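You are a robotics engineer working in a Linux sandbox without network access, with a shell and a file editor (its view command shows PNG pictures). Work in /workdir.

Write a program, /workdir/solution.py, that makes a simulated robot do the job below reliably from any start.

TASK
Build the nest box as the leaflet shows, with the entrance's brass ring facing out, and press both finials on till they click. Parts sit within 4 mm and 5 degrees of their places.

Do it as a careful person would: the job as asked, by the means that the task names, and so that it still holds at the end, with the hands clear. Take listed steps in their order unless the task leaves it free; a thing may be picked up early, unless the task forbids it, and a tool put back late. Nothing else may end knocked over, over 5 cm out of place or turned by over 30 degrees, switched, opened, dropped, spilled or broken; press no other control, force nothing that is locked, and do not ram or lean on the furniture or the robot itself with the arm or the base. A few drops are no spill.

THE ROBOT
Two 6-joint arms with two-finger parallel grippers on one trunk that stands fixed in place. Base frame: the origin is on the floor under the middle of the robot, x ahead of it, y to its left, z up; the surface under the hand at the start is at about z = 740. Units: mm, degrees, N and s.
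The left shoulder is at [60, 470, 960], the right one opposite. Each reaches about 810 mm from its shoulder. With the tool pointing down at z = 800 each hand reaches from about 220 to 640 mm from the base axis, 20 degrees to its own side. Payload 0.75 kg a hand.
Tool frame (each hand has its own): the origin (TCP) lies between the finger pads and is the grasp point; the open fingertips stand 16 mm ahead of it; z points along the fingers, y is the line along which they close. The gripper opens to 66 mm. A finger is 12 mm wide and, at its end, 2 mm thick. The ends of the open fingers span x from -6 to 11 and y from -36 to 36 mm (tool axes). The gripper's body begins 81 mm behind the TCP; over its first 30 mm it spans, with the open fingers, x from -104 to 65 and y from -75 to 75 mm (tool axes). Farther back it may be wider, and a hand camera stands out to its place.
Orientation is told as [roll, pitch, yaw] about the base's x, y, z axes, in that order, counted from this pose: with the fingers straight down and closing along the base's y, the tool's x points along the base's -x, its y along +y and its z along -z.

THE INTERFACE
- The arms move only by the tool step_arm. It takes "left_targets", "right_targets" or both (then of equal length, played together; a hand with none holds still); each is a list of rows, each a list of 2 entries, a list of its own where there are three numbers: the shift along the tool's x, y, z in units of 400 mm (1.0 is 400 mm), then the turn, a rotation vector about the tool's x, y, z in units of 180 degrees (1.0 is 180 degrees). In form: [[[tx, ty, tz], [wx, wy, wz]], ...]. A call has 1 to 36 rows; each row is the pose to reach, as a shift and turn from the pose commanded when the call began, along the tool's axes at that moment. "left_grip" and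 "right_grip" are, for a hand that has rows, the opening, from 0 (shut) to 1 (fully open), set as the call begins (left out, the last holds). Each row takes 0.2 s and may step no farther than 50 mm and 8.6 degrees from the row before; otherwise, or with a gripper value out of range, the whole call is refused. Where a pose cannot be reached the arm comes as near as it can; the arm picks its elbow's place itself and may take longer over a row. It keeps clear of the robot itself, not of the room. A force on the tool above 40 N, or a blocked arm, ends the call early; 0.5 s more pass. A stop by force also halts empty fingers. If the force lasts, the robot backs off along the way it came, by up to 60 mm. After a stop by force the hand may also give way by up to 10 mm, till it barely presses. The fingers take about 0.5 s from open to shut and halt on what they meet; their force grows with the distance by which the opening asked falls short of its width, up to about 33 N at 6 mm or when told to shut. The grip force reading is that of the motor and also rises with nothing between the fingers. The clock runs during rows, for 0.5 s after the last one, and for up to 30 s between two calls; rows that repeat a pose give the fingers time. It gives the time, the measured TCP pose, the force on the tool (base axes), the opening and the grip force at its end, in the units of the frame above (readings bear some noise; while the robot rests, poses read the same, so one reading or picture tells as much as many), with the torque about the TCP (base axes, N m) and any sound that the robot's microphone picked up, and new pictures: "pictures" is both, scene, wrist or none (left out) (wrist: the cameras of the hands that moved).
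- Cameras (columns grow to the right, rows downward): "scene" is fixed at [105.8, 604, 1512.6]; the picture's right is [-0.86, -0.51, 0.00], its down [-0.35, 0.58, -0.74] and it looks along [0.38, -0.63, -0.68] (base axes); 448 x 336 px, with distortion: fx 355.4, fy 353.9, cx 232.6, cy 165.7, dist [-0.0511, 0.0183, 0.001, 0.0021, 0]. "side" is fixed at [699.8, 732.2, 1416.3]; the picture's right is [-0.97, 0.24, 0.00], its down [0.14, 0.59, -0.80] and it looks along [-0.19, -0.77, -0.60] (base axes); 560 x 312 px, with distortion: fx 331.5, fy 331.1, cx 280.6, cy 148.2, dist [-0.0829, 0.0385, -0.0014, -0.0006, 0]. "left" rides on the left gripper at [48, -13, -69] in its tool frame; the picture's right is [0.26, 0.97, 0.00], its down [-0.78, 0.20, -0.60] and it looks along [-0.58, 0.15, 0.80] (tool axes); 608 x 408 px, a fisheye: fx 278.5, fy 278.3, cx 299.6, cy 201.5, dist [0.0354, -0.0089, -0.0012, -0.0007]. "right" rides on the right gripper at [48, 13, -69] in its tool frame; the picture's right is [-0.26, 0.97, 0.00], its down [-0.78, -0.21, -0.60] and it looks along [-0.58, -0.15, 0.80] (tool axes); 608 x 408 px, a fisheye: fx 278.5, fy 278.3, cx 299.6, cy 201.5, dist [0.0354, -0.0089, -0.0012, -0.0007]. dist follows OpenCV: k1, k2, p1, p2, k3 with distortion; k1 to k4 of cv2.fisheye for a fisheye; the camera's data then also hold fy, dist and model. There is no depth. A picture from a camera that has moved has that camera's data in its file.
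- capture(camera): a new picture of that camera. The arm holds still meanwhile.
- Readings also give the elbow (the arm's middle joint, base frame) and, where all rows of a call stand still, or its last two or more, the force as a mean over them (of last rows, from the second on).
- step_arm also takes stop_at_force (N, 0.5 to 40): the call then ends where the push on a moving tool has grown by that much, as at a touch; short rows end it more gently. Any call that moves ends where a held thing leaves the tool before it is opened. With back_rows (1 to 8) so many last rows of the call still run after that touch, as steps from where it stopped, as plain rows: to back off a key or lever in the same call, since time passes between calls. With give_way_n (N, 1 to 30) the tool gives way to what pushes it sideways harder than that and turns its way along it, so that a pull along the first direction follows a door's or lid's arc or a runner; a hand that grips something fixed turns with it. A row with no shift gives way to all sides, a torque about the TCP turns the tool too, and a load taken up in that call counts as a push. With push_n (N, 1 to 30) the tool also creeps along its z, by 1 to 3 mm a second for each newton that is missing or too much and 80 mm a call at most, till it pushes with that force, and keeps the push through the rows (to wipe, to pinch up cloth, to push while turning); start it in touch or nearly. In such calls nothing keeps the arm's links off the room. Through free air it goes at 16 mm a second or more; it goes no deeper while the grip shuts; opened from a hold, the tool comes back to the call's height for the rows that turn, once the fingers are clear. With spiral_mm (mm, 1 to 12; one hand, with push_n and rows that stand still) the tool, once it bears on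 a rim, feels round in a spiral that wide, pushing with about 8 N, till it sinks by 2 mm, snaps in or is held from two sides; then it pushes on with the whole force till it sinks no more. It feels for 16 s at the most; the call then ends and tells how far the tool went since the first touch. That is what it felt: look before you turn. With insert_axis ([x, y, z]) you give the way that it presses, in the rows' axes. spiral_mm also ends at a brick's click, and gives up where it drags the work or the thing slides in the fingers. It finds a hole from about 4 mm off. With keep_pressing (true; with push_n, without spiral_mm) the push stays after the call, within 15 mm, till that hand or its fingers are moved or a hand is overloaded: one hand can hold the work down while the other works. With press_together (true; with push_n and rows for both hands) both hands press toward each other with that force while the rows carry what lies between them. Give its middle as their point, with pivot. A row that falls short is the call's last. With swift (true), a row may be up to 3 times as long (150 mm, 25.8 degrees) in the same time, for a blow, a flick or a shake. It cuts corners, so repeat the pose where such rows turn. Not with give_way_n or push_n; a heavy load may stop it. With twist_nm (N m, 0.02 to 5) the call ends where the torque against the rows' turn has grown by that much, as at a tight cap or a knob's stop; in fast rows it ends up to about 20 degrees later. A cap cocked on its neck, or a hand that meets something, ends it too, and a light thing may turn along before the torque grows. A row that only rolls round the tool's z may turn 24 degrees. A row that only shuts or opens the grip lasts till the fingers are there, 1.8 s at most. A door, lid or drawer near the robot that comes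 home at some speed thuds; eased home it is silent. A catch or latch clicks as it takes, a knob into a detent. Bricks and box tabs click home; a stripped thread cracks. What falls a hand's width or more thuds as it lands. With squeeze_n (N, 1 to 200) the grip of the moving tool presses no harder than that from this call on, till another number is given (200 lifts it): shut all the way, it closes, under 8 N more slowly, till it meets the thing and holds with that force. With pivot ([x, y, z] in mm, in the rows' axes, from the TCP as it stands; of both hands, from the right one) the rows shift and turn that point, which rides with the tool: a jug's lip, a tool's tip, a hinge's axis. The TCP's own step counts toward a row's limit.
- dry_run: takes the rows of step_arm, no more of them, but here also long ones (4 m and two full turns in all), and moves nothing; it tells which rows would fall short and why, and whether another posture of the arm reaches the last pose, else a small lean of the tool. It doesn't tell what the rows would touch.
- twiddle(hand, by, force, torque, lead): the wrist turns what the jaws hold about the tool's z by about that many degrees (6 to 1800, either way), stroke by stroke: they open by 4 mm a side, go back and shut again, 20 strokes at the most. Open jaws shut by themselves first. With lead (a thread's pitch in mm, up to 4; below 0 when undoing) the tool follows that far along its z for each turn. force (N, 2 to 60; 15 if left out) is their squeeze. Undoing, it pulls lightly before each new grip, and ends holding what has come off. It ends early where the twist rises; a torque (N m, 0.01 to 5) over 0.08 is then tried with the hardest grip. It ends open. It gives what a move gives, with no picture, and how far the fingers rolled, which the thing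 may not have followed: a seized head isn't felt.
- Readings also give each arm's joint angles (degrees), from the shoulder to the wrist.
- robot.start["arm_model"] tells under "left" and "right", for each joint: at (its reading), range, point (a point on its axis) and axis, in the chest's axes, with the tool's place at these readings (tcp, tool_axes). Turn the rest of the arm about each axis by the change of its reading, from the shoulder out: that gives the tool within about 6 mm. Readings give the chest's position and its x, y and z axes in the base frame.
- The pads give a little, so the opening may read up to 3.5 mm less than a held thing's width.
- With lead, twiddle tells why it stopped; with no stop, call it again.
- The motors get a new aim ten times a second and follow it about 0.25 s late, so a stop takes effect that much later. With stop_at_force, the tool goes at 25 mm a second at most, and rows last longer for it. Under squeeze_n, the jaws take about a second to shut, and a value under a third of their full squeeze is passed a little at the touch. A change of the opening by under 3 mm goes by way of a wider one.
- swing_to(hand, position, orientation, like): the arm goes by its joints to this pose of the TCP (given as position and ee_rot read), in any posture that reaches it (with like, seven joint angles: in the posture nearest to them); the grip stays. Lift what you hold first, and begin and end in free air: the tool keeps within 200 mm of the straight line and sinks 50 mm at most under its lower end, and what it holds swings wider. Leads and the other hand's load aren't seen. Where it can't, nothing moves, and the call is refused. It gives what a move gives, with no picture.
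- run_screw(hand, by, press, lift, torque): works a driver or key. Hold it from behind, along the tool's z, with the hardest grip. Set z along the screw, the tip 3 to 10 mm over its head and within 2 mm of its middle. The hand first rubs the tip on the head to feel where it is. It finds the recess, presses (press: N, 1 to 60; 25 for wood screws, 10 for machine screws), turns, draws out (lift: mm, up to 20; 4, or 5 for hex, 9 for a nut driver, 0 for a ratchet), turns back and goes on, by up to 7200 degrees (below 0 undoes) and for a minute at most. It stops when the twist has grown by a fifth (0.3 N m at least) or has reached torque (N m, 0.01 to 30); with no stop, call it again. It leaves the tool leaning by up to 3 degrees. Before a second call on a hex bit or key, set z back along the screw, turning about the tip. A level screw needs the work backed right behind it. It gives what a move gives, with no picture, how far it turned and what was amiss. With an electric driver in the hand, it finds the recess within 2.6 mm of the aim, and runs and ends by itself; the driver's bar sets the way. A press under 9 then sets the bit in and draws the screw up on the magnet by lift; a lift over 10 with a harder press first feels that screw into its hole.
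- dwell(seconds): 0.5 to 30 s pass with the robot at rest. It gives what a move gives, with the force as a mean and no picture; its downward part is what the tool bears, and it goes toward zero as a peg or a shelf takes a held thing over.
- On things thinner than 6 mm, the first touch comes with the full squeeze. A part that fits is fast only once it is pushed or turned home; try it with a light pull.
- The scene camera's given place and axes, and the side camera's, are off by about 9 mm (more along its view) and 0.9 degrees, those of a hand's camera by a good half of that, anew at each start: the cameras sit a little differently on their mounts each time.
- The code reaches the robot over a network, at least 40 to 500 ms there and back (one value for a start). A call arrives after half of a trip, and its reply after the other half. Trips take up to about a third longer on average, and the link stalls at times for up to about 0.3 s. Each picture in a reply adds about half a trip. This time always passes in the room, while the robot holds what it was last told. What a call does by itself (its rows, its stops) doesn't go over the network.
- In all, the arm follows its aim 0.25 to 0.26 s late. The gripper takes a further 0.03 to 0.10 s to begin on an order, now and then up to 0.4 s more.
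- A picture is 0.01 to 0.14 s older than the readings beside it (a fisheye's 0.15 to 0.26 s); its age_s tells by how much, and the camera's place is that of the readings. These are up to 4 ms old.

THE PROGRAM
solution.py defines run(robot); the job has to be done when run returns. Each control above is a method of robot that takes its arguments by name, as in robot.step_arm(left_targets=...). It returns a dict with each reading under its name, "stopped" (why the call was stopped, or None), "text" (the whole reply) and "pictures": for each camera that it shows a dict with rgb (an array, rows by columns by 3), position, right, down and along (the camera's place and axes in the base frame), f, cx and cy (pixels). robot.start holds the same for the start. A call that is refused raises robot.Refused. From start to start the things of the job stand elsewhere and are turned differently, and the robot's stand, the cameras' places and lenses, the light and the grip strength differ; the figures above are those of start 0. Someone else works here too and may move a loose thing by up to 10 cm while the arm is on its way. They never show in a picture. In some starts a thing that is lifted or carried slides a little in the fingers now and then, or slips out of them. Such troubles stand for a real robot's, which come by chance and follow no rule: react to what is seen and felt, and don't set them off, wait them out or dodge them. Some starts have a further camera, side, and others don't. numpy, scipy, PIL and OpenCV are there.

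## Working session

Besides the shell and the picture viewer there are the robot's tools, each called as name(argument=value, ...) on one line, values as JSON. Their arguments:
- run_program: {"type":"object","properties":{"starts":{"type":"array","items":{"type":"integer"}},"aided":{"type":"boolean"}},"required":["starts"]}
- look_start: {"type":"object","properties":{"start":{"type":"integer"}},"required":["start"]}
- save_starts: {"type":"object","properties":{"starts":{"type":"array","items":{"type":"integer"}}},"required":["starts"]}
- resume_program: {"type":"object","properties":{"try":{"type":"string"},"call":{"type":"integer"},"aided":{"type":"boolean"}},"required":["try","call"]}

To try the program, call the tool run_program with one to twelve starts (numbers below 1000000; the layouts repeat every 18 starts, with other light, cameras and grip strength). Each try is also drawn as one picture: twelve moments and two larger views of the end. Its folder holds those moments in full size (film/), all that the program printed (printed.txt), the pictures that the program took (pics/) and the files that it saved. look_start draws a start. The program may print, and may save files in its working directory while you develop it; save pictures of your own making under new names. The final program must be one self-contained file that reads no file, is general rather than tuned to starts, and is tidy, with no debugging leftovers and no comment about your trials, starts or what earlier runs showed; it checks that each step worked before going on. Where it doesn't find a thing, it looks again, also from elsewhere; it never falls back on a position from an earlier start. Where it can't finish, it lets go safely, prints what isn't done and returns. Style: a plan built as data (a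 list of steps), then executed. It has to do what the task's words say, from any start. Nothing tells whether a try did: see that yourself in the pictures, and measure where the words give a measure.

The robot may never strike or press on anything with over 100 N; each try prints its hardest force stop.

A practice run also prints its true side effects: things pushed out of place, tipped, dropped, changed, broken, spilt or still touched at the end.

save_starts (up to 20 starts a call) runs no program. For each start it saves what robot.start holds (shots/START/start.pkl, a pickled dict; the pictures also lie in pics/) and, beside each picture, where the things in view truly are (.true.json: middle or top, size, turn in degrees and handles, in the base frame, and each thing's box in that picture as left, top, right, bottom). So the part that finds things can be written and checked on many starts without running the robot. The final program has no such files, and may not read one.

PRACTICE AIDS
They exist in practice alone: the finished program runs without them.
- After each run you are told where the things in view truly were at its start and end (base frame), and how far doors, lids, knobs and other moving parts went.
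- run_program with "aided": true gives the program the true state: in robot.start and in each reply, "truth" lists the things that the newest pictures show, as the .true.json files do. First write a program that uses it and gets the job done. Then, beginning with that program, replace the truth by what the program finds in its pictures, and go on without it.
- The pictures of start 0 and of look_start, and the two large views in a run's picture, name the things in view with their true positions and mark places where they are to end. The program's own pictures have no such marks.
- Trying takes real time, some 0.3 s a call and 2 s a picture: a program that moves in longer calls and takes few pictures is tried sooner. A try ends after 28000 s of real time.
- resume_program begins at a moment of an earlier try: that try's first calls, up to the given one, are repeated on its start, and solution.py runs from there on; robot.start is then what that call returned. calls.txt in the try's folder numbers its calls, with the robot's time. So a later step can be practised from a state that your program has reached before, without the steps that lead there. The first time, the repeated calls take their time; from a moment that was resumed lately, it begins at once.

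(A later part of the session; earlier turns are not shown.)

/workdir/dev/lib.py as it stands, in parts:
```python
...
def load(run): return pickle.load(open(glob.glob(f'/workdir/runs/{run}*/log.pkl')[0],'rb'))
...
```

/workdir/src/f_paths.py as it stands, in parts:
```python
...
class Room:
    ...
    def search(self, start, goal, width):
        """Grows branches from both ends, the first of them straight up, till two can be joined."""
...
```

```bash
cd /workdir && cat dev/mont.py; ls runs/024_start90 | grep -v "^o0[0-3]\|^k" | head -60 | tr '\n' ' '; python - <<'E'
import pickle,numpy as np
for r,rng in (('024_start90',[439,440,452,453,464,465,467]),('024_start107',[419,420,422,423])):
    L=pickle.load(open(f'runs/{r}/log.pkl','rb'))
    for i in rng:
        n,kw,x=L[i]; print(r[-3:],i,n,len(kw.get('right_targets',[])),x['time'],x['right_position'],x['right_ee_rot'],x['right_gripper_width'],x['right_finger_force'],x.get('heard'))
    for i in range(rng[0]-4,rng[-1]+8):
        n,kw,x=L[i]
        for t in x.get('truth') or []:
            if 'ridge' in t['name']: print('   ',i,{k:v for k,v in t.items() if k not in('name','box','boxes')})
E
```

```text
import sys
from PIL import Image, ImageDraw
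def mont(files, out, cols=3, scale=1.0, crop=None):
    ims=[Image.open(f).convert('RGB') for f in files]
    if crop: ims=[i.crop(crop) for i in ims]
    w=int(max(i.width for i in ims)*scale); h=int(max(i.height for i in ims)*scale)
    W=Image.new('RGB',(w*cols,h*((len(ims)+cols-1)//cols)))
    for k,(i,f) in enumerate(zip(ims,files)):
        i=i.resize((int(i.width*scale),int(i.height*scale)),Image.LANCZOS)
        ImageDraw.Draw(i).text((3,3),f.split('/')[-1],fill=(255,255,0))
        W.paste(i,((k%cols)*w,(k//cols)*h))
    W.save(out)
if __name__=='__main__':
    mont(sys.argv[4:],sys.argv[1],int(sys.argv[2]),float(sys.argv[3]))
calls.txt film film.png last.pkl log.pkl notes.txt o0401.jpg o0404.jpg o0409.jpg o0412.jpg o0414.jpg o0422.jpg o0425.jpg o0431.jpg o0434.jpg o0436.jpg o0446.jpg o0449.jpg o0458.jpg o0461.jpg o0466.jpg o0472.jpg o0475.jpg o0480.jpg o0482.jpg o0484.jpg o0493.jpg o0497.jpg o0501.jpg o0502.jpg o0506.jpg o0509.jpg o0512.jpg o0517.jpg o0527.jpg o0530.jpg o0532.jpg o0537.jpg o0539.jpg o0543.jpg o0549.jpg o0552.jpg o0554.jpg o0559.jpg o0562.jpg o0565.jpg o0570.jpg o0573.jpg pics printed.txt solution.py start.pkl t90 439 step_arm 3 1014.2 [376.5, -154.4, 763.0] [1.2, -36.7, 8.8] 44.7 24.9 None
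t90 440 step_arm 6 1017.1 [378.6, -154.9, 806.2] [1.3, -37.1, 8.6] 0.2 14.8 None
t90 452 step_arm 3 1052.7 [374.4, -160.0, 763.6] [0.3, -24.7, 10.6] 45.0 25.4 None
t90 453 step_arm 6 1055.2 [375.6, -161.4, 805.1] [0.6, -24.7, 10.0] 0.2 19.7 None
t90 464 step_arm 3 1086.8 [370.7, -156.1, 762.0] [2.3, -48.8, 10.4] 44.7 25.1 None
t90 465 step_arm 6 1088.8 [374.0, -154.9, 804.4] [2.6, -48.9, 10.1] 44.7 24.9 None
t90 467 step_arm 31 1091.0 [373.3, -156.0, 805.2] [2.8, -48.9, 9.9] 0.1 15.0 None
    435 {'centre': [405.0, -160.0, 751.0], 'size': [176.0, 46.0, 22.0], 'yaw': -171.0, 'tilt': 0, 'foot_top_z': [740.0, 762.0]}
    436 {'centre': [405.0, -160.0, 751.0], 'size': [176.0, 46.0, 22.0], 'yaw': -171.0, 'tilt': 0, 'foot_top_z': [740.0, 762.0]}
    437 {'centre': [405.0, -160.0, 751.0], 'size': [176.0, 46.0, 22.0], 'yaw': -171.0, 'tilt': 0, 'foot_top_z': [740.0, 762.0]}
    438 {'centre': [405.0, -160.0, 751.0], 'size': [176.0, 46.0, 22.0], 'yaw': -171.0, 'tilt': 0, 'foot_top_z': [740.0, 762.0]}
    439 {'centre': [406.0, -159.0, 751.0], 'size': [176.0, 46.0, 22.0], 'yaw': -171.0, 'tilt': 1, 'foot_top_z': [740.0, 763.0]}
    440 {'centre': [401.0, -161.0, 751.0], 'size': [176.0, 46.0, 22.0], 'yaw': -169.0, 'tilt': 0, 'foot_top_z': [740.0, 762.0]}
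    441 {'centre': [401.0, -161.0, 751.0], 'size': [176.0, 46.0, 22.0], 'yaw': -169.0, 'tilt': 0, 'foot_top_z': [740.0, 762.0]}
    442 {'centre': [401.0, -161.0, 751.0], 'size': [176.0, 46.0, 22.0], 'yaw': -169.0, 'tilt': 0, 'foot_top_z': [740.0, 762.0]}
    443 {'centre': [401.0, -161.0, 751.0], 'size': [176.0, 46.0, 22.0], 'yaw': -169.0, 'tilt': 0, 'foot_top_z': [740.0, 762.0]}
    444 {'centre': [401.0, -161.0, 751.0], 'size': [176.0, 46.0, 22.0], 'yaw': -169.0, 'tilt': 0, 'foot_top_z': [740.0, 762.0]}
    445 {'centre': [401.0, -161.0, 751.0], 'size': [176.0, 46.0, 22.0], 'yaw': -169.0, 'tilt': 0, 'foot_top_z': [740.0, 762.0]}
    446 {'centre': [401.0, -161.0, 751.0], 'size': [176.0, 46.0, 22.0], 'yaw': -169.0, 'tilt': 0, 'foot_top_z': [740.0, 762.0]}
    447 {'centre': [401.0, -161.0, 751.0], 'size': [176.0, 46.0, 22.0], 'yaw': -169.0, 'tilt': 0, 'foot_top_z': [740.0, 762.0]}
    448 {'centre': [401.0, -161.0, 751.0], 'size': [176.0, 46.0, 22.0], 'yaw': -169.0, 'tilt': 0, 'foot_top_z': [740.0, 762.0]}
    449 {'centre': [401.0, -161.0, 751.0], 'size': [176.0, 46.0, 22.0], 'yaw': -169.0, 'tilt': 0, 'foot_top_z': [740.0, 762.0]}
    450 {'centre': [401.0, -161.0, 751.0], 'size': [176.0, 46.0, 22.0], 'yaw': -169.0, 'tilt': 0, 'foot_top_z': [740.0, 762.0]}
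    451 {'centre': [401.0, -161.0, 751.0], 'size': [176.0, 46.0, 22.0], 'yaw': -169.0, 'tilt': 0, 'foot_top_z': [740.0, 762.0]}
    452 {'centre': [402.0, -161.0, 751.0], 'size': [176.0, 46.0, 22.0], 'yaw': -169.0, 'tilt': 0, 'foot_top_z': [740.0, 762.0]}
    453 {'centre': [402.0, -160.0, 751.0], 'size': [176.0, 46.0, 22.0], 'yaw': -169.0, 'tilt': 0, 'foot_top_z': [740.0, 762.0]}
    454 {'centre': [402.0, -160.0, 751.0], 'size': [176.0, 46.0, 22.0], 'yaw': -169.0, 'tilt': 0, 'foot_top_z': [740.0, 762.0]}
    455 {'centre': [402.0, -160.0, 751.0], 'size': [176.0, 46.0, 22.0], 'yaw': -169.0, 'tilt': 0, 'foot_top_z': [740.0, 762.0]}
    456 {'centre': [402.0, -160.0, 751.0], 'size': [176.0, 46.0, 22.0], 'yaw': -169.0, 'tilt': 0, 'foot_top_z': [740.0, 762.0]}
    457 {'centre': [402.0, -160.0, 751.0], 'size': [176.0, 46.0, 22.0], 'yaw': -169.0, 'tilt': 0, 'foot_top_z': [740.0, 762.0]}
    458 {'centre': [402.0, -160.0, 751.0], 'size': [176.0, 46.0, 22.0], 'yaw': -169.0, 'tilt': 0, 'foot_top_z': [740.0, 762.0]}
    459 {'centre': [402.0, -160.0, 751.0], 'size': [176.0, 46.0, 22.0], 'yaw': -169.0, 'tilt': 0, 'foot_top_z': [740.0, 762.0]}
    460 {'centre': [402.0, -160.0, 751.0], 'size': [176.0, 46.0, 22.0], 'yaw': -169.0, 'tilt': 0, 'foot_top_z': [740.0, 762.0]}
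    461 {'centre': [402.0, -160.0, 751.0], 'size': [176.0, 46.0, 22.0], 'yaw': -169.0, 'tilt': 0, 'foot_top_z': [740.0, 762.0]}
    462 {'centre': [402.0, -160.0, 751.0], 'size': [176.0, 46.0, 22.0], 'yaw': -169.0, 'tilt': 0, 'foot_top_z': [740.0, 762.0]}
    463 {'centre': [402.0, -160.0, 751.0], 'size': [176.0, 46.0, 22.0], 'yaw': -169.0, 'tilt': 0, 'foot_top_z': [740.0, 762.0]}
    464 {'centre': [403.0, -161.0, 751.0], 'size': [176.0, 46.0, 22.0], 'yaw': -169.0, 'tilt': 0, 'foot_top_z': [740.0, 762.0]}
    465 {'centre': [406.0, -160.0, 793.0], 'size': [176.0, 46.0, 22.0], 'yaw': -168.0, 'tilt': 0, 'foot_top_z': [782.0, 804.0]}
    466 {'centre': [401.0, -158.0, 771.0], 'size': [176.0, 46.0, 22.0], 'yaw': -167.0, 'tilt': 35, 'foot_top_z': [735.0, 807.0]}
    467 {'centre': [400.0, -157.0, 751.0], 'size': [176.0, 46.0, 22.0], 'yaw': -160.0, 'tilt': 0, 'foot_top_z': [740.0, 762.0]}
    468 {'centre': [400.0, -157.0, 751.0], 'size': [176.0, 46.0, 22.0], 'yaw': -160.0, 'tilt': 0, 'foot_top_z': [740.0, 762.0]}
    469 {'centre': [400.0, -157.0, 751.0], 'size': [176.0, 46.0, 22.0], 'yaw': -160.0, 'tilt': 0, 'foot_top_z': [740.0, 762.0]}
    470 {'centre': [400.0, -157.0, 751.0], 'size': [176.0, 46.0, 22.0], 'yaw': -160.0, 'tilt': 0, 'foot_top_z': [740.0, 762.0]}
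    471 {'centre': [400.0, -157.0, 751.0], 'size': [176.0, 46.0, 22.0], 'yaw': -160.0, 'tilt': 0, 'foot_top_z': [740.0, 762.0]}
    472 {'centre': [400.0, -157.0, 751.0], 'size': [176.0, 46.0, 22.0], 'yaw': -160.0, 'tilt': 0, 'foot_top_z': [740.0, 762.0]}
    473 {'centre': [400.0, -157.0, 751.0], 'size': [176.0, 46.0, 22.0], 'yaw': -160.0, 'tilt': 0, 'foot_top_z': [740.0, 762.0]}
    474 {'centre': [400.0, -157.0, 751.0], 'size': [176.0, 46.0, 22.0], 'yaw': -160.0, 'tilt': 0, 'foot_top_z': [740.0, 762.0]}
107 419 step_arm 3 920.1 [450.1, -212.8, 759.8] [-1.9, -34.9, 98.3] 44.6 27.6 None
107 420 step_arm 6 922.0 [447.8, -212.9, 796.2] [-1.7, -34.9, 98.6] 44.6 28.4 None
107 422 step_arm 0 928.0 [447.3, -213.1, 797.4] [-1.8, -34.9, 98.7] 44.6 27.9 None
107 423 step_arm 35 930.8 [535.0, -254.2, 948.6] [-32.6, -23.1, 116.0] 0.0 21.9 None
    415 {'centre': [448.0, -187.0, 751.0], 'size': [176.0, 46.0, 22.0], 'yaw': -84.0, 'tilt': 0, 'foot_top_z': [740.0, 762.0]}
    416 {'centre': [448.0, -187.0, 751.0], 'size': [176.0, 46.0, 22.0], 'yaw': -84.0, 'tilt': 0, 'foot_top_z': [740.0, 762.0]}
    417 {'centre': [448.0, -187.0, 751.0], 'size': [176.0, 46.0, 22.0], 'yaw': -84.0, 'tilt': 0, 'foot_top_z': [740.0, 762.0]}
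    418 {'centre': [448.0, -187.0, 751.0], 'size': [176.0, 46.0, 22.0], 'yaw': -84.0, 'tilt': 0, 'foot_top_z': [740.0, 762.0]}
    419 {'centre': [449.0, -187.0, 751.0], 'size': [176.0, 46.0, 22.0], 'yaw': -84.0, 'tilt': 0, 'foot_top_z': [740.0, 762.0]}
    420 {'centre': [447.0, -187.0, 787.0], 'size': [176.0, 46.0, 22.0], 'yaw': -84.0, 'tilt': 0, 'foot_top_z': [776.0, 799.0]}
    421 {'centre': [447.0, -187.0, 787.0], 'size': [176.0, 46.0, 22.0], 'yaw': -84.0, 'tilt': 0, 'foot_top_z': [776.0, 799.0]}
    422 {'centre': [446.0, -187.0, 788.0], 'size': [176.0, 46.0, 22.0], 'yaw': -84.0, 'tilt': 0, 'foot_top_z': [777.0, 800.0]}
    423 {'centre': [554.0, -239.0, 767.0], 'size': [176.0, 46.0, 22.0], 'yaw': -89.0, 'tilt': 169, 'foot_top_z': [740.0, 794.0]}
    424 {'centre': [554.0, -239.0, 767.0], 'size': [176.0, 46.0, 22.0], 'yaw': -89.0, 'tilt': 169, 'foot_top_z': [740.0, 794.0]}
    425 {'centre': [554.0, -239.0, 767.0], 'size': [176.0, 46.0, 22.0], 'yaw': -89.0, 'tilt': 169, 'foot_top_z': [740.0, 794.0]}
    426 {'centre': [554.0, -239.0, 767.0], 'size': [176.0, 46.0, 22.0], 'yaw': -89.0, 'tilt': 169, 'foot_top_z': [740.0, 794.0]}
    427 {'centre': [554.0, -239.0, 767.0], 'size': [176.0, 46.0, 22.0], 'yaw': -89.0, 'tilt': 169, 'foot_top_z': [740.0, 794.0]}
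    428 {'centre': [554.0, -239.0, 767.0], 'size': [176.0, 46.0, 22.0], 'yaw': -89.0, 'tilt': 169, 'foot_top_z': [740.0, 794.0]}
    429 {'centre': [554.0, -239.0, 767.0], 'size': [176.0, 46.0, 22.0], 'yaw': -89.0, 'tilt': 169, 'foot_top_z': [740.0, 794.0]}
    430 {'centre': [554.0, -239.0, 767.0], 'size': [176.0, 46.0, 22.0], 'yaw': -89.0, 'tilt': 169, 'foot_top_z': [740.0, 794.0]}
```

```bash
cd /workdir && for d in runs/*; do [ -f $d/notes.txt ] && awk -v d=$(basename $d) '/TROUBLE-DROP/{f=1} / FIT | PASS | MOVE /{last=$0} /  width/{w=$3"/"$4} /TROUBLE the .* left the fingers/{if(!f)print d,$1,$4,w,substr(last,1,100); f=0}' $d/notes.txt; done; python - <<'E'
import re,glob,numpy as np
for f in sorted(glob.glob('/workdir/runs/0[12]*/notes.txt')):
    prev=None;out=[]
    for l in open(f):
        if '  width' in l: prev=np.zeros(6); w=l.split()[2]
        m=re.search(r'^(\d+)   held (\S+) \[(.*)\]',l)
        if m and prev is not None:
            v=np.array(m.group(3).split(),float)
            if np.abs(v-prev)[:3].max()>4.5 or np.abs(v-prev)[3:].max()>6: out.append(f'{m.group(1)}:w{w}:{np.round((v-prev)[[0,2,4]]).astype(int).tolist()}')
            prev=v
    if out and f.split('/')[3]>'018': print(f.split('/')[3],*out[:7])
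E
```

```text
019_start60 467 ridge 44.7/32.4 458 PASS right 7.63 1.85 [ 300.    0. 1049.] [ 0.6  0.  -0.8] [-0.4  0.  -0.9]
020_start79 462 ridge 45.0/22.2 455 PASS right 13.16 1.17 [ 300.    0. 1049.] [ 0.7  0.  -0.7] [-0.6  0.  -0.8]
021_start86 394 gable 7.0/30.5 384 MOVE gable right 4.96 [ 0.   7.4 88.2] [ 485.4 -502.2  752. ] [ 490. -510.] 180.0
023_start90 390 gable 6.8/24.8 384 MOVE gable right 5.43 [ 0.   7.4 88.2] [ 565.6 -100.3  752. ] [ 550. -150.] 90.0
024_start107 423 ridge 44.6/27.6 413 PASS right 2.7 2.51 [ 370.    0. 1049.] [ 0.6  0.  -0.8] [-0.6  0.  -0.8]
024_start90 440 ridge 44.7/24.9 434 PASS right 4.52 2.5 [ 370.    0. 1049.] [ 0.6  0.  -0.8] [-0.6  0.  -0.8]
024_start90 453 ridge 45.0/25.4 447 PASS right 4.51 3.55 [ 300.    0. 1049.] [ 0.4  0.  -0.9] [-0.7  0.  -0.7]
024_start90 467 ridge 44.7/25.1 459 PASS right 6.94 3.54 [ 300.    0. 1049.] [ 0.7  0.  -0.7] [-0.7  0.  -0.7]
018_start39 219:w7.0:[-7, -5, 2] 269:w6.9:[-7, -4, 2] 468:w44.3:[-2, 0, 7]
018_start40 418:w44.6:[1, 0, -7]
018_start50 106:w27.1:[-1, 12, 0]
019_start45 285:w5.1:[-16, 60, 2] 290:w5.1:[-5, 4, 1] 335:w5.1:[-17, -1, -10]
019_start50 207:w6.9:[-4, -5, -4] 209:w6.9:[4, 6, 4] 236:w6.9:[-2, 6, 0]
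019_start61 431:w44.6:[0, 4, 9] 454:w44.6:[-1, 4, 8] 476:w44.8:[-2, 5, 8]
019_start66 428:w23.1:[2, 6, 0] 489:w9.6:[5, -8, 2] 514:w44.9:[1, 1, -7]
019_start71 204:w7.0:[2, 7, 1] 255:w5.3:[-1, -1, 6] 557:w7.1:[0, 6, -1]
020_start72 423:w44.6:[1, 0, -6]
020_start73 432:w9.5:[2, -5, 1]
020_start77 405:w23.1:[-2, 5, 2] 495:w9.7:[0, 12, -1]
020_start78 405:w9.7:[8, -9, 0]
020_start79 432:w9.4:[-2, 6, -4]
020_start82 69:w27.1:[-4, 9, -1] 171:w7.2:[-3, 4, 8] 197:w7.0:[-4, 14, 0]
020_start83 316:w12.0:[1, -5, 3] 360:w7.1:[11, 12, 0]
023_start110 378:w23.0:[2, 5, 0]
023_start115 284:w5.2:[1, 0, -6]
023_start90 54:w27.4:[-13, 15, 1] 442:w9.6:[0, 5, 0] 653:w20.2:[-2, 8, -2] 664:w20.2:[21, -5, -9]
023_start93 42:w45.0:[2, 6, 0] 59:w23.1:[-1, 5, 1]
023_start95 46:w23.1:[-1, 6, 0]
023_start98 28:w20.6:[0, -6, -1] 157:w27.0:[1, 13, 0]
023_start99 364:w4.6:[0, -1, -7] 505:w5.7:[-1, 1, 9]
024_start101 71:w27.1:[-7, 13, 1] 97:w27.0:[-1, 28, 0] 429:w9.8:[2, 6, 0]
024_start104 485:w9.6:[-4, 28, -2]
024_start105 191:w7.0:[-8, 15, 1]
024_start90 133:w27.0:[6, 14, 0]
024_start99 43:w11.9:[2, -8, -3] 381:w11.7:[-1, 6, -1]
```

```bash
cd /workdir && python dev/mont.py v/m1.jpg 2 0.8 runs/024_start90/o0466.jpg runs/024_start90/o0484.jpg runs/024_start107/o0421.jpg runs/024_start107/o0437.jpg; sed -n '/def finger/,/^SHAPES/p' src/b_shape.py | head -40; grep -n "PAD" src/[a-d]*.py | head
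```

```text
def finger_shape(side):
    """A finger whose tip lies at y = 0."""
    def mirrored(points):
        return np.array(points, float) * [1, side, 1]
    tip = [(8, 0.2, 15.5), (-2, 0.2, 15.5), (8, 1.9, 15.5), (-2, 1.9, 15.5)]
    shape = Shape().solid(mirrored(tip + [(-27.1, 7.1, -55), (19.2, 6, -40), (19.2, 25.8, -40), (-24, 20, -55),
                                          (15, 7, -55), (15, 27, -55)]))
    shape.solid(mirrored(np.vstack([circle((19.9, y, -49.4), (0, 1, 0), 8, 8) for y in (6, 27)])))
    shape.solid(mirrored(list(itertools.product((-20, 22), (8, 30), (-82, -55)))))
    return shape.path(mirrored([(-19.6, 5.0, -34), tip[1], tip[0]]), False).path(
        mirrored([tip[2], (16.7, 20.4, -27.5)]), False)


def palm_shape():
    shape = Shape().box((-32, -62, -135), (32, 62, -81), edges=False)
    shape.box((-104, -30, -140), (-30, 30, -81), edges=False).box((30, -32, -105), (65, 32, -72), edges=False)
    return shape.box((-35, -35, -235), (35, 35, -135), edges=False)


SHAPES = {name: shape.finish() for name, shape in {
src/d_world.py:128:PAD = np.array([3.0, 0.0, 8.0])
src/d_world.py:152:    return inv(part.local) @ pose(PAD)
src/d_world.py:172:    down, back = unit(-part.holder.tool()[2, :3] * [1, 0, 1]), PAD - apply(part.local @ part.holder.grip.T, PAD)
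```

View /workdir/v/m1.jpg

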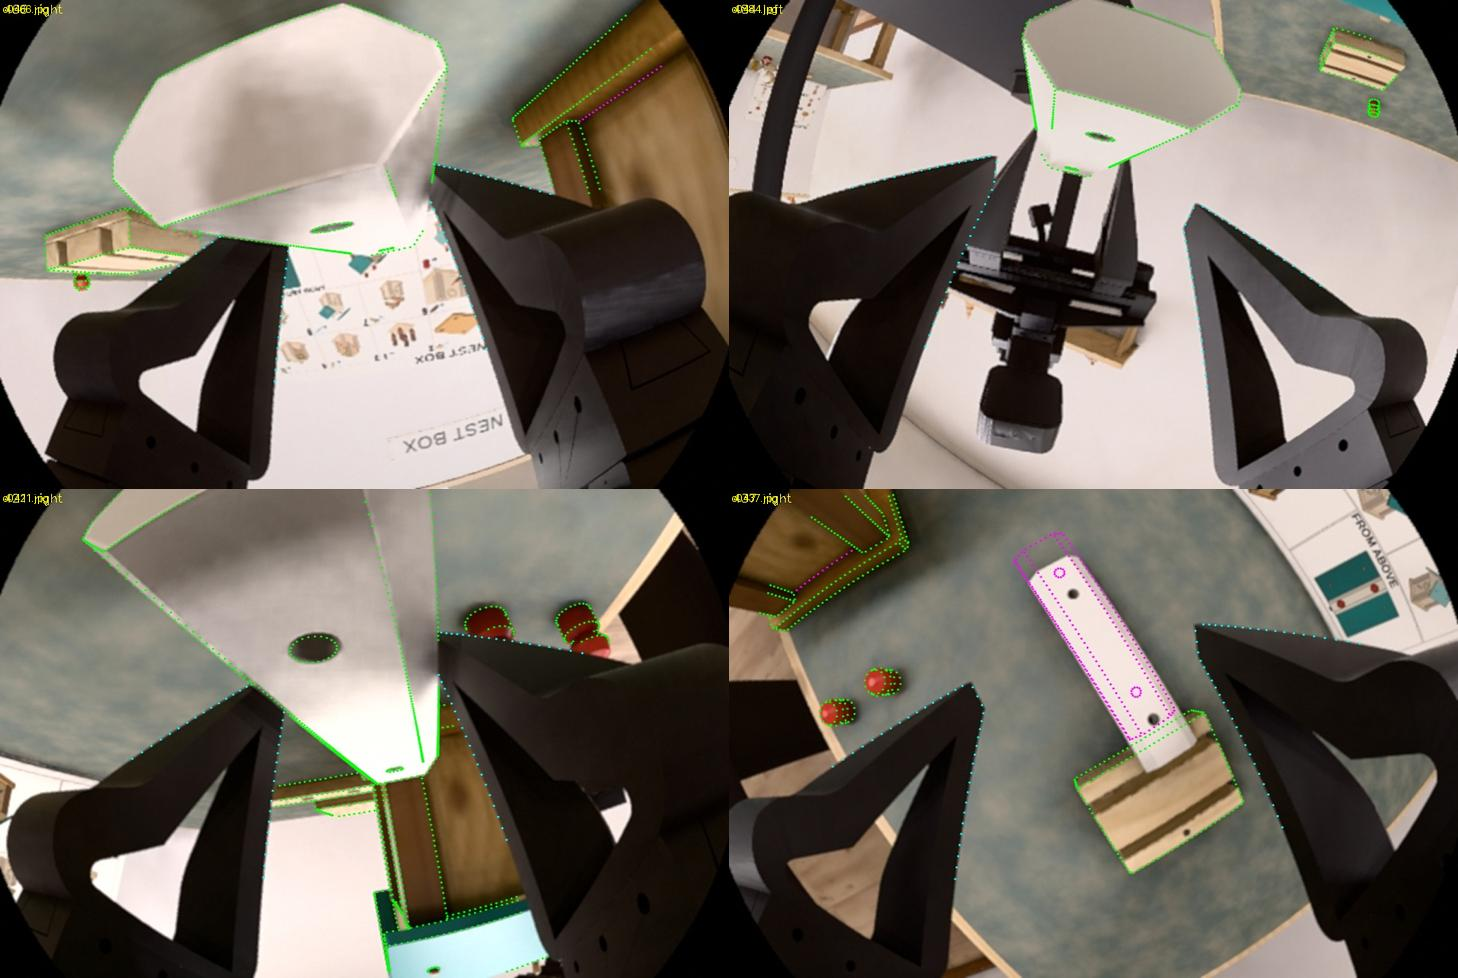

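```bash
cd /workdir && cat dev/r.py; cat dev/e10.py | head -40; cat src/e_find.py
```

```text
RESUME=('011_start0','k4')
def experiment(d):
    w=d.world; L,R=w.arms
    for a in w.arms: d.park(a)
    for a in w.arms:
        s=a.side
        for T in (aim((280,-270*s,1070),10*s,-12), aim((370,-90*s,1040),50*s,35,160*s),aim((540,-130*s,1030),35*s,45,160*s),aim((670,-300*s,1030),15*s,45,160*s)):
            q=a.solve(T); note(a.name,q)
            d.travel(a,q); d.robot.capture(camera=a.name)
        d.park(a)


# ---------------------------------------------------------------- finding things

RACKS = {'post rack': ('post', [(x, 0, 20) for x in (-97.5, -32.5, 32.5, 97.5)], (-14, -14, 0), (14, 14, 140)),
         'wall rack': ('wall', [(0, y, 8) for y in (-75, -25, 25, 75)], (-47.5, -4, 20), (47.5, 4, 139)),
         'roof rack': ('roof', [(0, y, 8) for y in (-25, 25)], (-88, -5, 20), (88, 5, 110))}
LOOSE = ('perch', 'gable', 'ridge', 'finial')
ANYWHERE = np.array([[180, -600], [880, -600], [880, 650], [180, 650]], np.float32)


def footprint(shape, *poses):
    return cv2.convexHull(np.vstack([apply(T, shape.corners)[:, :2] for T in poses]).astype(np.float32))[:, 0]


def apart(a, b):
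    """About how far two convex outlines lie apart; below 0 where they overlap."""
    ways = unit(np.vstack([np.roll(outline, 1, 0) - outline for outline in (a, b)])[:, ::-1] * [1, -1])
    a, b = a @ ways.T, b @ ways.T
    return np.maximum(a.min(0) - b.max(0), b.min(0) - a.max(0)).max()


def depth_in(outline, points):
    """How far each point lies inside the convex outline."""
    inward = unit(np.roll(outline, -1, 0) - outline)[:, ::-1] * [-1, 1]
    return (points[..., :2] @ inward.T - (outline * inward).sum(1)).min(-1)


def table_grid(step, low=ANYWHERE.min(0), high=ANYWHERE.max(0)):
    return np.moveaxis(np.mgrid[low[0]:high[0]:step, low[1]:high[1]:step, TABLE:TABLE + 1][..., 0], 0, -1)


class View:
    """A picture and its readings. For each colour, a map tells where that colour is, where the bare table is, and
    where nothing can be told."""

    def __init__(self, arm, shot, reply):
        self.arm, self.shot, self.reply = arm, shot, reply
        self.tone = np.log(cv2.GaussianBlur(shot.rgb.astype(np.float32), (0, 0), 0.8) + 8)

    def settle(self, world):
        """Notes where the camera is and blanks what is already known."""
        arm, shot = self.arm, self.shot
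        self.back = inv(arm.camera()).astype(np.float32)
        self.open = np.zeros(shot.rgb.shape[:2], np.float32)
        cv2.circle(self.open, shot.centre.astype(int), 292, 1, -1)
        for shape, back, margin in world.screens(arm):
            self.blank(shape, inv(back), 3 if margin < 0 else 12)
        pixels = self.pixels(table_grid(12, (330, -400), (640, 450)))
        tones = shot.sample(self.tone, pixels)[shot.sample(self.open, pixels) > 0.9]
        if len(tones) > 60:
            warmth = tones[:, 0] - tones[:, 1]
            arm.table_tone = np.median(tones[warmth < np.percentile(warmth, 70)], 0)
        r, g, b = np.moveaxis(self.tone - arm.table_tone, -1, 0)
        warm, blue, light = r - g, b - g, (r + g + b) / 3
        self.colours = {'table': (np.abs(warm) < 0.08) & (blue < 0.05) & (light < 0.33) & (light > -0.8),
                        'white': (np.abs(warm - 0.05) < 0.08) & (light > 0.33), 'teal': warm < -0.2,
                        'wood': (warm > 0.13) & (warm < 0.62), 'red': warm > 0.62}

    def blank(self, shape, T, margin):
        self.paint(self.open, shape, T, 0, margin)

    def paint(self, image, shape, T, value, margin):
        for corners in shape.hulls:
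            ends = apply(T, corners)
            points = np.vstack([(ends + (ends[:, None] - ends) * part).reshape(-1, 3) for part in (0.25, 0.5)] + [ends])
            points = points[points[:, 2] > 0.25 * norm(points)]
            if len(points):
                hull = cv2.convexHull(self.shot.project(points).astype(np.int32))
                cv2.fillConvexPoly(image, hull, value)
                cv2.polylines(image, [hull], True, value, margin)

    def pixels(self, points):
        return self.shot.project(points.astype(np.float32) @ self.back[:3, :3].T + self.back[:3, 3]).astype(np.float32)

    def liking(self, colour):
        return self.open * (np.where(self.colours[colour], 1, -0.3) - 0.9 * self.colours['table']).astype(np.float32)


def table_outline(views):
    grid = table_grid(6)
    votes = sum(view.shot.sample(view.open * (view.colours['table'] - np.float32(0.3)), view.pixels(grid))
                for view in views)
    patches = cv2.morphologyEx((votes > 0.5).astype(np.uint8), cv2.MORPH_OPEN, np.ones((5, 5)))
    labels = cv2.connectedComponents(patches)[1]
    bare = (labels > 0) & (np.bincount(labels.ravel())[labels] > 150)
    if not bare.any():
        raise Trouble('the table is not in sight')
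    return cv2.convexHull(grid[bare][:, :2].astype(np.float32))[:, 0]


class Likeness:
    """What a thing looks like as it rests on the table; it looks the same again after a turn by period."""

    def __init__(self, shape, colour, period, rest=np.eye(4), coloured=slice(None)):
        self.shape, self.colour, self.period, self.rest = shape, colour, period, rest
        hulls = shape.hulls[coloured]
        random, sizes = np.random.default_rng(0), np.array([ConvexHull(h).area for h in hulls])
        picks = [hulls[i] for i in random.choice(len(hulls), 60, p=sizes / sizes.sum())]
        self.inner = np.array([random.dirichlet(np.full(len(h), 1.5 / len(h))) @ h * 0.8 + 0.2 * h.mean(0)
                               for h in picks])
        outline = footprint(shape, rest)
        ways = circle((0, 0, 0), UP, 1, 16)[:, :2]
        self.halo = apply(inv(rest), np.pad(outline[(outline @ ways.T).argmax(0)] + 12 * ways, ((0, 0), (0, 1))))
        self.step = float(np.clip(shape.radius / 11, 6, 18))

    def poses(self, spots):
        """The poses for rows of x, y and yaw."""
        T = np.tile(pose((0, 0, TABLE)), (len(spots), 1, 1))
        c, s = np.cos(np.radians(spots[:, 2])), np.sin(np.radians(spots[:, 2]))
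        T[:, :2, 3], T[:, 0, 0], T[:, 1, 1], T[:, 1, 0], T[:, 0, 1] = spots[:, :2], c, c, s, -s
        return (T @ self.rest).astype(np.float32)

    def pixels(self, view, spots, points):
        T = self.poses(spots)
        return view.pixels(points.astype(np.float32) @ T[:, :3, :3].transpose(0, 2, 1) + T[:, None, :3, 3])

    def by_colour(self, views, spots, count=60):
        return np.array([view.shot.sample(view.like, self.pixels(view, spots, self.inner[:count])).mean(1)
                         for view in views])

    def rate(self, views, spots, blur):
        """For each view and spot, how well the colour and the edges agree, and how much bare table lies around."""
        colour, edges, halo = self.by_colour(views, spots), [], []
        for view in views:
            eye = apply(inv(view.back @ self.poses(spots[:1])[0]), np.zeros(3))
            points, tangents, _ = self.shape.outline(eye, 0.01)
            if blur < 4:
                keep = ~self.shape.hides(eye, points)
                points, tangents = points[keep], tangents[keep]
            pick = np.linspace(0, len(points) - 1, 90).astype(int)
            pixels, ends = (self.pixels(view, spots, points[pick] + k * tangents[pick]) for k in (0, 1))
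            u, v = np.moveaxis(unit(ends - pixels), -1, 0)
            grain = view.shot.sample(view.shot.grain(blur), pixels)
            agree = (grain[..., 0] * (v * v - u * u) - grain[..., 1] * 2 * u * v) * blur ** 0.5
            edges.append((agree * view.shot.sample(view.open, pixels)).mean(1))
            bare = view.open * view.colours['table']
            halo.append(view.shot.sample(bare, self.pixels(view, spots, self.halo)).mean(1))
        return colour, np.array(edges), np.array(halo)

    def score(self, views, spots, blur):
        colour, edges, halo = self.rate(views, spots, blur)
        return (colour + 2 * edges + 0.5 * halo).sum(0)

    def cover(self, views, T):
        """How many pixels of its colour the thing would account for at the pose T, less those that speak against it."""
        total = 0.0
        for view in [] if T is None else views:
            inside = np.zeros_like(view.like)
            view.paint(inside, self.shape, view.back @ T, 1, 1)
            total += (inside * view.like).sum()
        return total

    def hunt(self, views, table, taken=()):
        """The best pose on the table clear of the outlines taken, its score, and its best marks in any one view."""
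        for view in views:
            view.like = view.liking(self.colour)
        table = cv2.convexHull(cv2.boxPoints(cv2.minAreaRect(table)))[:, 0]
        spots = table_grid(self.step, table.min(0), table.max(0)).reshape(-1, 3) * [1, 1, 0]
        spots = spots[depth_in(table, spots) > 14]
        for outline in taken:
            spots = spots[depth_in(outline, spots) < 0]
        yaws = np.arange(0, self.period, math.degrees(self.step / self.shape.radius))
        rough = np.max([self.by_colour(views, spots + [0, 0, yaw], 8).sum(0) for yaw in yaws[::1 + len(yaws) // 5]], 0)
        spots = spots[np.argsort(-rough)[:min(300, (rough > 0.1).sum())]]
        if not len(spots):
            return None, 0, np.zeros(3)
        spots = (spots[:, None] + np.outer(yaws, UP)).reshape(-1, 3)
        spots = spots[np.argsort(-self.by_colour(views, spots, 20).sum(0))[:1200]]
        spots = spots[np.argsort(-self.score(views, spots, 4))]
        found, random = [], np.random.default_rng(0)
        size = np.array([1, 1, 57 / self.shape.radius]) * self.step
        while len(spots) and len(found) < 6:
            best = spots[0]
            spots = spots[norm((spots - best) / size) > 2.5]
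            for share in (0.6, 0.3, 0.12):
                tries = np.vstack([best, best + share * size * random.normal(size=(80, 3))])
                scores = self.score(views, tries, 2)
                best = tries[scores.argmax()]
            found.append((scores.max(), best))
        score, best = max(found, key=lambda option: option[0])
        marks = np.array(self.rate(views, best[None], 2))[..., 0]
        return self.poses(best[None])[0].astype(float), score, marks[:, (marks[0] + 2 * marks[1]).argmax()]


def rack_likeness(name):
    kind, places, low, high = RACKS[name]
    shape = Shape().box(SHAPES[name].low, SHAPES[name].high)
    for place in np.array(places):
        shape.box(place + low, place + high)
    return Likeness(shape.finish(), 'teal' if kind == 'roof' else 'wood', 180, coloured=slice(kind == 'roof', None))


def house_likeness(floor, parts):
    """The floor board with the parts that sit on it, turned by less than an eighth of a turn from how it stood."""
    shape, roofs = Shape().join(floor.shape, np.eye(4)), sum(part.kind == 'roof' for part in parts)
    for part in sorted(parts, key=lambda part: part.kind == 'roof'):
        shape.join(part.shape, part.local)
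    return Likeness(shape.finish(), 'teal' if roofs else 'wood', 90, pose(R=rz(yaw_of(floor.pose()) - 45)),
                    slice(-roofs, None))


PANEL = Shape().prism([(-76, 0), (-73, 0), (79, 264), (76, 264)], -215, 215, axes=(0, 2, 1)).finish(40)
LIKENESS = {name: rack_likeness(name) for name in RACKS} | {
    'leaflet': Likeness(PANEL, 'white', 360), 'floor': Likeness(SHAPES['floor'], 'wood', 90),
    'gable': Likeness(SHAPES['gable'], 'wood', 180), 'ridge': Likeness(SHAPES['ridge'], 'white', 180),
    'finial': Likeness(SHAPES['finial'], 'red', 1),
    'perch': Likeness(SHAPES['perch'], 'wood', 360, pose((9, 0, 6.6)))}
TOPPLED = {'post': Likeness(SHAPES['post'], 'wood', 360, pose((-68, 0, 14), ry(90))),
           'gable': Likeness(SHAPES['gable'], 'wood', 360, pose((0, 40, 12), rx(90))),
           'finial': Likeness(SHAPES['finial'], 'red', 360, pose((-16, 0, 10.6), ry(88)))}
```

```bash
cd /workdir && sed -n 100,490p src/d_world.py
```

```text
    """Searches the twist, drawn from the covariance doubt, that lays the traces on the picture's edges."""
    pick = slice(None, None, 1 + sum(map(len, traces)) // 350)
    pixels, normals, flow = (np.concatenate([getattr(t, key) for t in traces])[pick]
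                             for key in ('pixels', 'normals', 'flow'))
    doubled = np.stack([normals[:, 0] ** 2 - normals[:, 1] ** 2, 2 * normals[:, 0] * normals[:, 1]], -1)
    scale = root(doubt)
    flow = (flow.reshape(-1, 6) @ scale).T.astype(np.float32)
    random = np.random.default_rng(0)
    best, size = np.zeros((1, 6)), 1.3
    while True:
        blur = 4 if size * spread > 8 else 2 if size * spread > 2.5 else 1
        count = 700 if len(best) > 1 else int(min(4000, 500 + 200 * spread))
        tries = best[random.integers(len(best), size=count)] + size * random.normal(size=(count, 6))
        tries[:len(best)] = best
        places = (tries.astype(np.float32) @ flow).reshape(count, -1, 2) + pixels.astype(np.float32)
        seen = shot.sample(shot.grain(blur), places).reshape(count, -1) @ doubled.ravel().astype(np.float32)
        score = seen / len(pixels) * blur ** 0.7 - 0.004 * (tries ** 2).sum(1)
        best = tries[np.argsort(-score)[:12]]
        if size * spread < 0.8:
            return scale @ best[0]
        size *= 0.55


# ---------------------------------------------------------------- what is where

ON_TABLE = np.array([1, 1, 0.02, 0.01, 0.01, 1])
SLIP, SLIDE = np.array([1.5, 0.15, 1.5, 0.8, 2.0, 0.8]), np.array([4.0, 0.1, 4.0, 1.2, 6.0, 1.2])
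PLAY, POST_PLAY = [0.7, 0.7, 0.6, 0.4, 0.4, 0.5], [0.2, 0.2, 0.3, 0.7, 0.7, 0.6]
PAD = np.array([3.0, 0.0, 8.0])

# How a body may have moved if less than enough of it is found: each guess is a move and a doubt in the frame about.
Question = collections.namedtuple('Question', 'body enough about guesses')


class Marks(collections.namedtuple('Marks', 'fit seen found sought', defaults=(0.0, 0, 0.0, 0.0))):
    """Of the edge points that should be seen, the share fit is; found and sought count them, short edges favoured."""

    @property
    def surplus(self):
        """How much more was found than chance gives."""
        return self.found - 0.3 * self.sought


def found_doubt(kind):
    return ON_TABLE * [2.5, 2.5, 1, 1, 1, 130 / SHAPES[kind].radius]


def level_frame(body):
    return inv(body.pose()) @ pose(body.middle())


def pad_frame(part):
    return inv(part.local) @ pose(PAD)


def shoved(body, sizes=(5, 14)):
    """Has the body been pushed along the table?"""
    return Question(body, 0.68, level_frame(body), [(pose(), ON_TABLE * [k, k, 1, 1, 1, k / 2.5]) for k in sizes])


def swapped(body):
    """Does the body lie the other way round?"""
    return Question(body, 1.0, level_frame(body), [(pose(R=rz(180)), found_doubt(body.kind))])


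def settled(body):
    """Has the body come to rest a little off its place?"""
    return Question(body, 0.55, level_frame(body), [(pose(), np.array([2, 2, 5, 1, 1, 1]) * k) for k in (1, 2)])


def slid(part, enough=0.85):
    """Has the held part slid in the fingers since it was taken, along them or by its weight?"""
    down, back = unit(-part.holder.tool()[2, :3] * [1, 0, 1]), PAD - apply(part.local @ part.holder.grip.T, PAD)
    shifts = [far * UP for far in (-10, 0, 9, 18, 27)] + [far * down for far in (9, 18, 27) if down[2] < 0.93]
    guesses = [(pose(back + way), SLIDE) for way in shifts] + [(pose(), 2.2 * SLIDE)]
    return Question(part, enough, pad_frame(part), guesses)


def reversible(part):
    """Whether the part lies so that its ends are easily taken for each other."""
    return part.kind == 'perch' or (part.kind in ('post', 'finial') and tilt_of(part.pose()) > 45)


def strayed(part):
    """The questions to ask of a part that is about to be taken."""
    if part.carrier():
        return [slid(part)]
    if part.holder:
        return [shoved(part.holder), settled(part)]
    return [swapped(part), shoved(part, [5])] if reversible(part) else [shoved(part, [5])]


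class Body:
    """A thing whose pose is given in its holder's frame: the room, an arm's tool or another body."""

    def __init__(self, kind, first):
        self.kind, self.shape, self.slot = kind, SHAPES[kind], slice(first, first + 6)
        self.holder, self.local = None, np.eye(4)
        self.marks, self.home, self.origin, self.lost = Marks(), None, None, False

    @property
    def fit(self):
        return self.marks.fit

    def pose(self):
        if self.holder is None:
            return self.local
        return (self.holder.tool() if isinstance(self.holder, Arm) else self.holder.pose()) @ self.local

    def middle(self):
        return apply(self.pose(), self.shape.middle)

    def carrier(self):
        return self.holder.carrier() if isinstance(self.holder, Body) else self.holder

    def sway(self, size):
        J = np.zeros((6, size)) if self.holder is None else self.holder.sway(size)
        J[:, self.slot] = adjoint(self.pose())
        return J


class World:
    """A Kalman filter over the arms' errors and the bodies' poses, fed by edges in the hands' pictures."""

    def __init__(self, start):
        self.arms = [Arm(name, start, i * len(ARM_DOUBT)) for i, name in enumerate(('left', 'right'))]
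        self.forget()

    def forget(self):
        self.cov = np.diag(np.tile(ARM_DOUBT, 2) ** 2)
        self.bodies, self.table = [], None
        for arm in self.arms:
            arm.error = np.zeros(len(ARM_DOUBT))

    def other(self, arm):
        return self.arms[arm is self.arms[0]]

    def of_kind(self, *kinds):
        return [body for body in self.bodies if body.kind in kinds]

    def add(self, kind, local, doubt, holder=None):
        body = Body(kind, len(self.cov))
        self.cov = np.pad(self.cov, (0, 6))
        self.bodies.append(body)
        self.put(body, local, doubt, holder)
        return body

    def put(self, body, local, doubt, holder=None, about=None):
        body.local, body.holder = local, holder
        self.cov[body.slot], self.cov[:, body.slot] = 0, 0
        self.loosen(body, doubt, about)

    def lay(self, body, T):
        """Notes that the body rests on the table about at T."""
        self.put(body, T, np.zeros(6))
        self.loosen(body, found_doubt(body.kind), level_frame(body))

    def loosen(self, body, doubt, about=None):
        """Adds doubt, given in the frame about that rides with the body."""
        A = np.eye(6) if about is None else adjoint(about)
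        self.cov[body.slot, body.slot] += A @ np.diag(np.square(doubt)) @ A.T

    def relabel(self, body, kind, yaw):
        body.kind, body.shape = kind, SHAPES[kind]
        self.reframe(body, pose(R=rz(yaw)))

    def reframe(self, body, T):
        """Counts the body's pose from its frame T on."""
        A = adjoint(inv(T))
        body.local = body.local @ T
        self.cov[body.slot] = A @ self.cov[body.slot]
        self.cov[:, body.slot] = self.cov[:, body.slot] @ A.T

    def hand_over(self, body, holder):
        """Gives the body a new holder and leaves it where it is."""
        size, T = len(self.cov), body.pose()
        J = body.sway(size) - (0 if holder is None else holder.sway(size))
        F = np.eye(size)
        F[body.slot] = adjoint(inv(T)) @ J
        self.cov = F @ self.cov @ F.T
        body.holder, body.local = holder, np.eye(4)
        body.local = inv(body.pose()) @ T

    def read(self, reply):
        for arm in self.arms:
            before = arm.q
            arm.read(reply)
            keep = math.exp(-np.abs(arm.q - before).max() / 25 - 0.03)
            arm.error[WOBBLE] *= keep
            self.fade(np.r_[arm.slot][WOBBLE], keep, ARM_DOUBT[WOBBLE])

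    def fade(self, rows, keep, doubt):
        self.cov[rows] *= keep
        self.cov[:, rows] *= keep
        self.cov[rows, rows] += (1 - keep ** 2) * np.square(doubt)

    def jostle(self, head, keep=0.5):
        """After a touch the body may have moved a little, and each part fitted to it lies anywhere in its play."""
        self.loosen(head, ON_TABLE * [0.6, 0.6, 0, 0, 0, 0.3])
        for body in self.family(head):
            if body.home is not None:
                body.local = blend(body.home, body.local, keep)
                self.fade(np.r_[body.slot], keep, POST_PLAY if body.kind == 'post' else PLAY)

    def state(self):
        return [arm.error for arm in self.arms], [body.local for body in self.bodies]

    def set_state(self, state, change):
        for arm, error in zip(self.arms, state[0]):
            arm.error = error + change[arm.slot]
        for body, local in zip(self.bodies, state[1]):
            body.local = local @ nudge(change[body.slot])

    def link(self, arm, body):
        """How the body's twist in the arm's camera frame follows from the state; None stands for the room."""
        size = len(self.cov)
        J = (0 if body is None else body.sway(size)) - arm.sway(size)
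        J = adjoint(inv(arm.camera())) @ J
        J[:, arm.slot][:, MOUNT] -= np.eye(6)
        return J

    def screens(self, arm, camera=None):
        """All that may hide something from the arm's camera."""
        other, C = self.other(arm), arm.camera() if camera is None else camera
        things = [(body.shape, body.pose(), -0.25) for body in self.bodies]
        things += [(shape, T, 1.0) for shape, T in arm.hand(C @ inv(arm.mount()), arm.width)[:2]]
        things += [(shape, T, 2.0) for shape, T in other.bulk(other.q, other.width)]
        return [(shape, inv(T) @ C, margin) for shape, T, margin in things]

    def hidden(self, arm, points, camera=None):
        C = arm.camera() if camera is None else camera
        local = apply(inv(C), points)
        return np.any([shape.hides(back[:3, 3], apply(back, local), margin)
                       for shape, back, margin in self.screens(arm, C)], 0)

    def traces(self, arm, shot, bodies, step=0.014):
        back, screens, found = inv(arm.camera()), self.screens(arm), {}
        for body in bodies:
            if isinstance(body, Body):
                found[body] = Trace(shot, body.shape, back @ body.pose(), screens, step)
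            else:
                shape, T = arm.hand(inv(arm.mount()), arm.width)[body]
                found[body] = Trace(shot, shape, T, [s for s in screens if s[2] < 0 or s[2] > 1], 2 * step)
        return {body: trace for body, trace in found.items() if len(trace) >= 8}

    def adjust(self, arm, shot, bodies, known, guess, widths):
        """Fits the state to the edges of these bodies (0 and 1 are the arm's fingers), starting from guess."""
        state, size = self.state(), len(self.cov)
        change, cov, traces = guess, self.cov, {}
        for width in widths:
            self.set_state(state, change)
            traces = self.traces(arm, shot, bodies)
            if not traces:
                break
            links = {body: self.link(arm, body if isinstance(body, Body) else arm) for body in traces}
            discount_crowded(list(traces.values()), known)
            for trace in traces.values():
                trace.offsets, trace.strengths = shot.crossings(trace.pixels, trace.normals, max(3, int(3 * width)))
            start = change
            for _ in range(4):
                H, g = np.zeros((size, size)), np.zeros(size)
                for body, trace in traces.items():
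                    A = links[body]
                    moved = trace.rate @ (A @ (change - start))
                    offset, trust = trace.match(moved, width)
                    weighted = trace.rate.T * trust / max(0.5, 0.5 * width) ** 2
                    H += A.T @ (weighted @ trace.rate) @ A
                    g += A.T @ (weighted @ offset)
                    near = ((np.abs(trace.offsets - moved[:, None]) < 1) & (trace.strengths > 4)).any(1)
                    trace.marks = Marks(np.average(near, weights=trace.clear), len(trace),
                                        near @ trace.weight, trace.weight.sum())
                cov = np.linalg.solve(np.eye(size) + self.cov @ H, self.cov)
                change = cov @ (g + H @ start)
        self.set_state(state, np.zeros(size))
        return change, (cov + cov.T) / 2, traces

    def see(self, arm, shot, bodies=None, known=()):
        """Takes in a picture of these bodies, or of all, and gives each its marks."""
        state, change, cov = self.state(), np.zeros(len(self.cov)), self.cov
        bodies = bodies or [0, 1] + self.bodies
        traces = self.traces(arm, shot, bodies, 0.025)
        links = {body: self.link(arm, body if isinstance(body, Body) else arm) for body in traces}
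        room = self.link(arm, None)
        fingers = [body for body in (0, 1) if body in traces]
        standing = [body for body in traces if body not in fingers and body.carrier() is None
                    and traces[body].spread((links[body] - room) @ cov @ (links[body] - room).T) < 4]
        things = [body for body in traces if body not in fingers]
        families = [[body for body in things if head in (body, body.holder)] for head in self.bodies]
        groups = [fingers, standing] + [family for family in families if len(family) > 1] + [[body] for body in things]
        for group in filter(None, groups):
            A = links[max(group, key=lambda body: len(traces[body]))]
            doubt = A @ cov @ A.T
            spread = np.median([traces[body].spread(doubt) for body in group])
            if spread > 1.2:
                self.set_state(state, change)
                now = list(self.traces(arm, shot, group, 0.02).values())
                if now:
                    twist = sweep(shot, now, doubt, spread)
                    info = sum(t.rate.T @ t.rate / len(t) for t in now) * 8
                    gain = cov @ A.T @ np.linalg.solve(np.eye(6) + info @ doubt, info)
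                    change = change + cov @ A.T @ np.linalg.solve(doubt + 1e-6 * np.eye(6), twist)
                    cov = cov - gain @ A @ cov
        self.set_state(state, np.zeros(len(cov)))
        change, cov, traces = self.adjust(arm, shot, list(traces), known, change, (2.0, 1.2, 0.8))
        good = [body for body, trace in traces.items() if trace.marks.fit >= 0.5]
        for body in set(bodies) - {0, 1}:
            body.marks = traces[body].marks if body in traces else Marks()
        if len(good) < len(traces):
            change, cov, _ = self.adjust(arm, shot, good, known, change, (1.2, 0.8))
        if good:
            self.set_state(state, change)
            self.cov = cov
        return [traces[body] for body in good]

    def snapshot(self):
        return self.state(), self.cov.copy(), [body.marks for body in self.bodies]

    def restore(self, state, cov, marks):
        self.set_state(state, np.zeros(len(cov)))
        self.cov = cov.copy()
        for body, its in zip(self.bodies, marks):
            body.marks = its

    def family(self, head):
        return [body for body in self.bodies if head in (body, body.holder)]

    def clarity(self, head):
        """The marks of a body and all that sits on it, taken together."""
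        marks = np.array([body.marks for body in self.family(head)])
        return Marks(marks[:, 0] @ marks[:, 1] / max(1, marks[:, 1].sum()), *marks[:, 1:].sum(0))

    def merit(self, body, prior):
        """How well the body's edges were found, less a price for straying from the prior."""
        step = twist_of(inv(prior[0][1][self.bodies.index(body)]) @ body.local)
        surprise = step @ np.linalg.solve(prior[1][body.slot, body.slot] + 1e-3 * np.eye(6), step)
        return self.clarity(body).surplus - 0.5 * max(0.0, surprise - 5)

    def suppose(self, snapshot, question, guess):
        self.restore(*snapshot)
        body, about = question.body, question.about
        body.local = body.local @ about @ guess[0] @ inv(about)
        self.loosen(body, guess[1], about)
        return self.snapshot()

    def weigh(self, arm, shot, questions, witness=None):
        """Takes in a picture. For each question, the guess that suits the picture best is kept, or none. Before a part
        counts as moved in the other hand, that hand's camera has its say too: witness takes its picture."""
        prior, other = self.snapshot(), self.other(arm)
        self.see(arm, shot)
        for question in questions:
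            head, family = question.body, self.family(question.body)
            marks, unmoved = self.clarity(head), self.snapshot()
            if self.merit(head, prior) > (question.enough - 0.3) * marks.sought or marks.seen < 15:
                continue
            self.restore(*prior)
            known = self.see(arm, shot, [0, 1] + [body for body in self.bodies if body not in family])
            rest = self.snapshot()
            self.see(arm, shot, family, known)
            merits, outcomes = [self.merit(head, rest)], [(None, unmoved)]
            for guess in question.guesses:
                supposed = self.suppose(rest, question, guess)
                self.see(arm, shot, family, known)
                if self.clarity(head).fit > 0.55:
                    merits.append(self.merit(head, supposed) - 2 - 0.03 * marks.sought)
                    outcomes.append((guess, self.snapshot()))
            if np.argmax(merits) and head.holder is other:
                second = witness(other)
                for number, (_, outcome) in enumerate(outcomes):
                    self.restore(*outcome)
                    self.see(other, second, [0, 1, head])
                    merits[number] += head.marks.surplus
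            guess, outcome = outcomes[np.argmax(merits)]
            if guess:
                prior = self.suppose(prior, question, guess)
            self.restore(*outcome)


def discount_crowded(traces, known):
    """Edges that run side by side within a few pixels blur into each other and count for little, as do those that
    the known traces account for; of edges that coincide only one counts."""
    pixels, normals = (np.concatenate([getattr(t, key) for t in [*traces, *known]]) for key in ('pixels', 'normals'))
    edge = np.concatenate([t.edge + 1000 * k for k, t in enumerate([*traces, *known])])
    i, j = cKDTree(pixels).query_pairs(4.0, output_type='ndarray').T
    across = np.abs(((pixels[j] - pixels[i]) * normals[i]).sum(1))
    close = (edge[i] != edge[j]) & (np.abs((normals[i] * normals[j]).sum(1)) > 0.85) & (across < 3)
    clear = np.ones(len(edge))
    clear[j[close]] = clear[i[close & ((across > 0.7) | (edge[j] >= 1000 * len(traces)))]] = 0.1
    for trace, part in zip(traces, np.split(clear, np.cumsum([len(t) for t in traces]))):
        trace.clear, trace.weight = trace.clear * part, trace.weight * part
```

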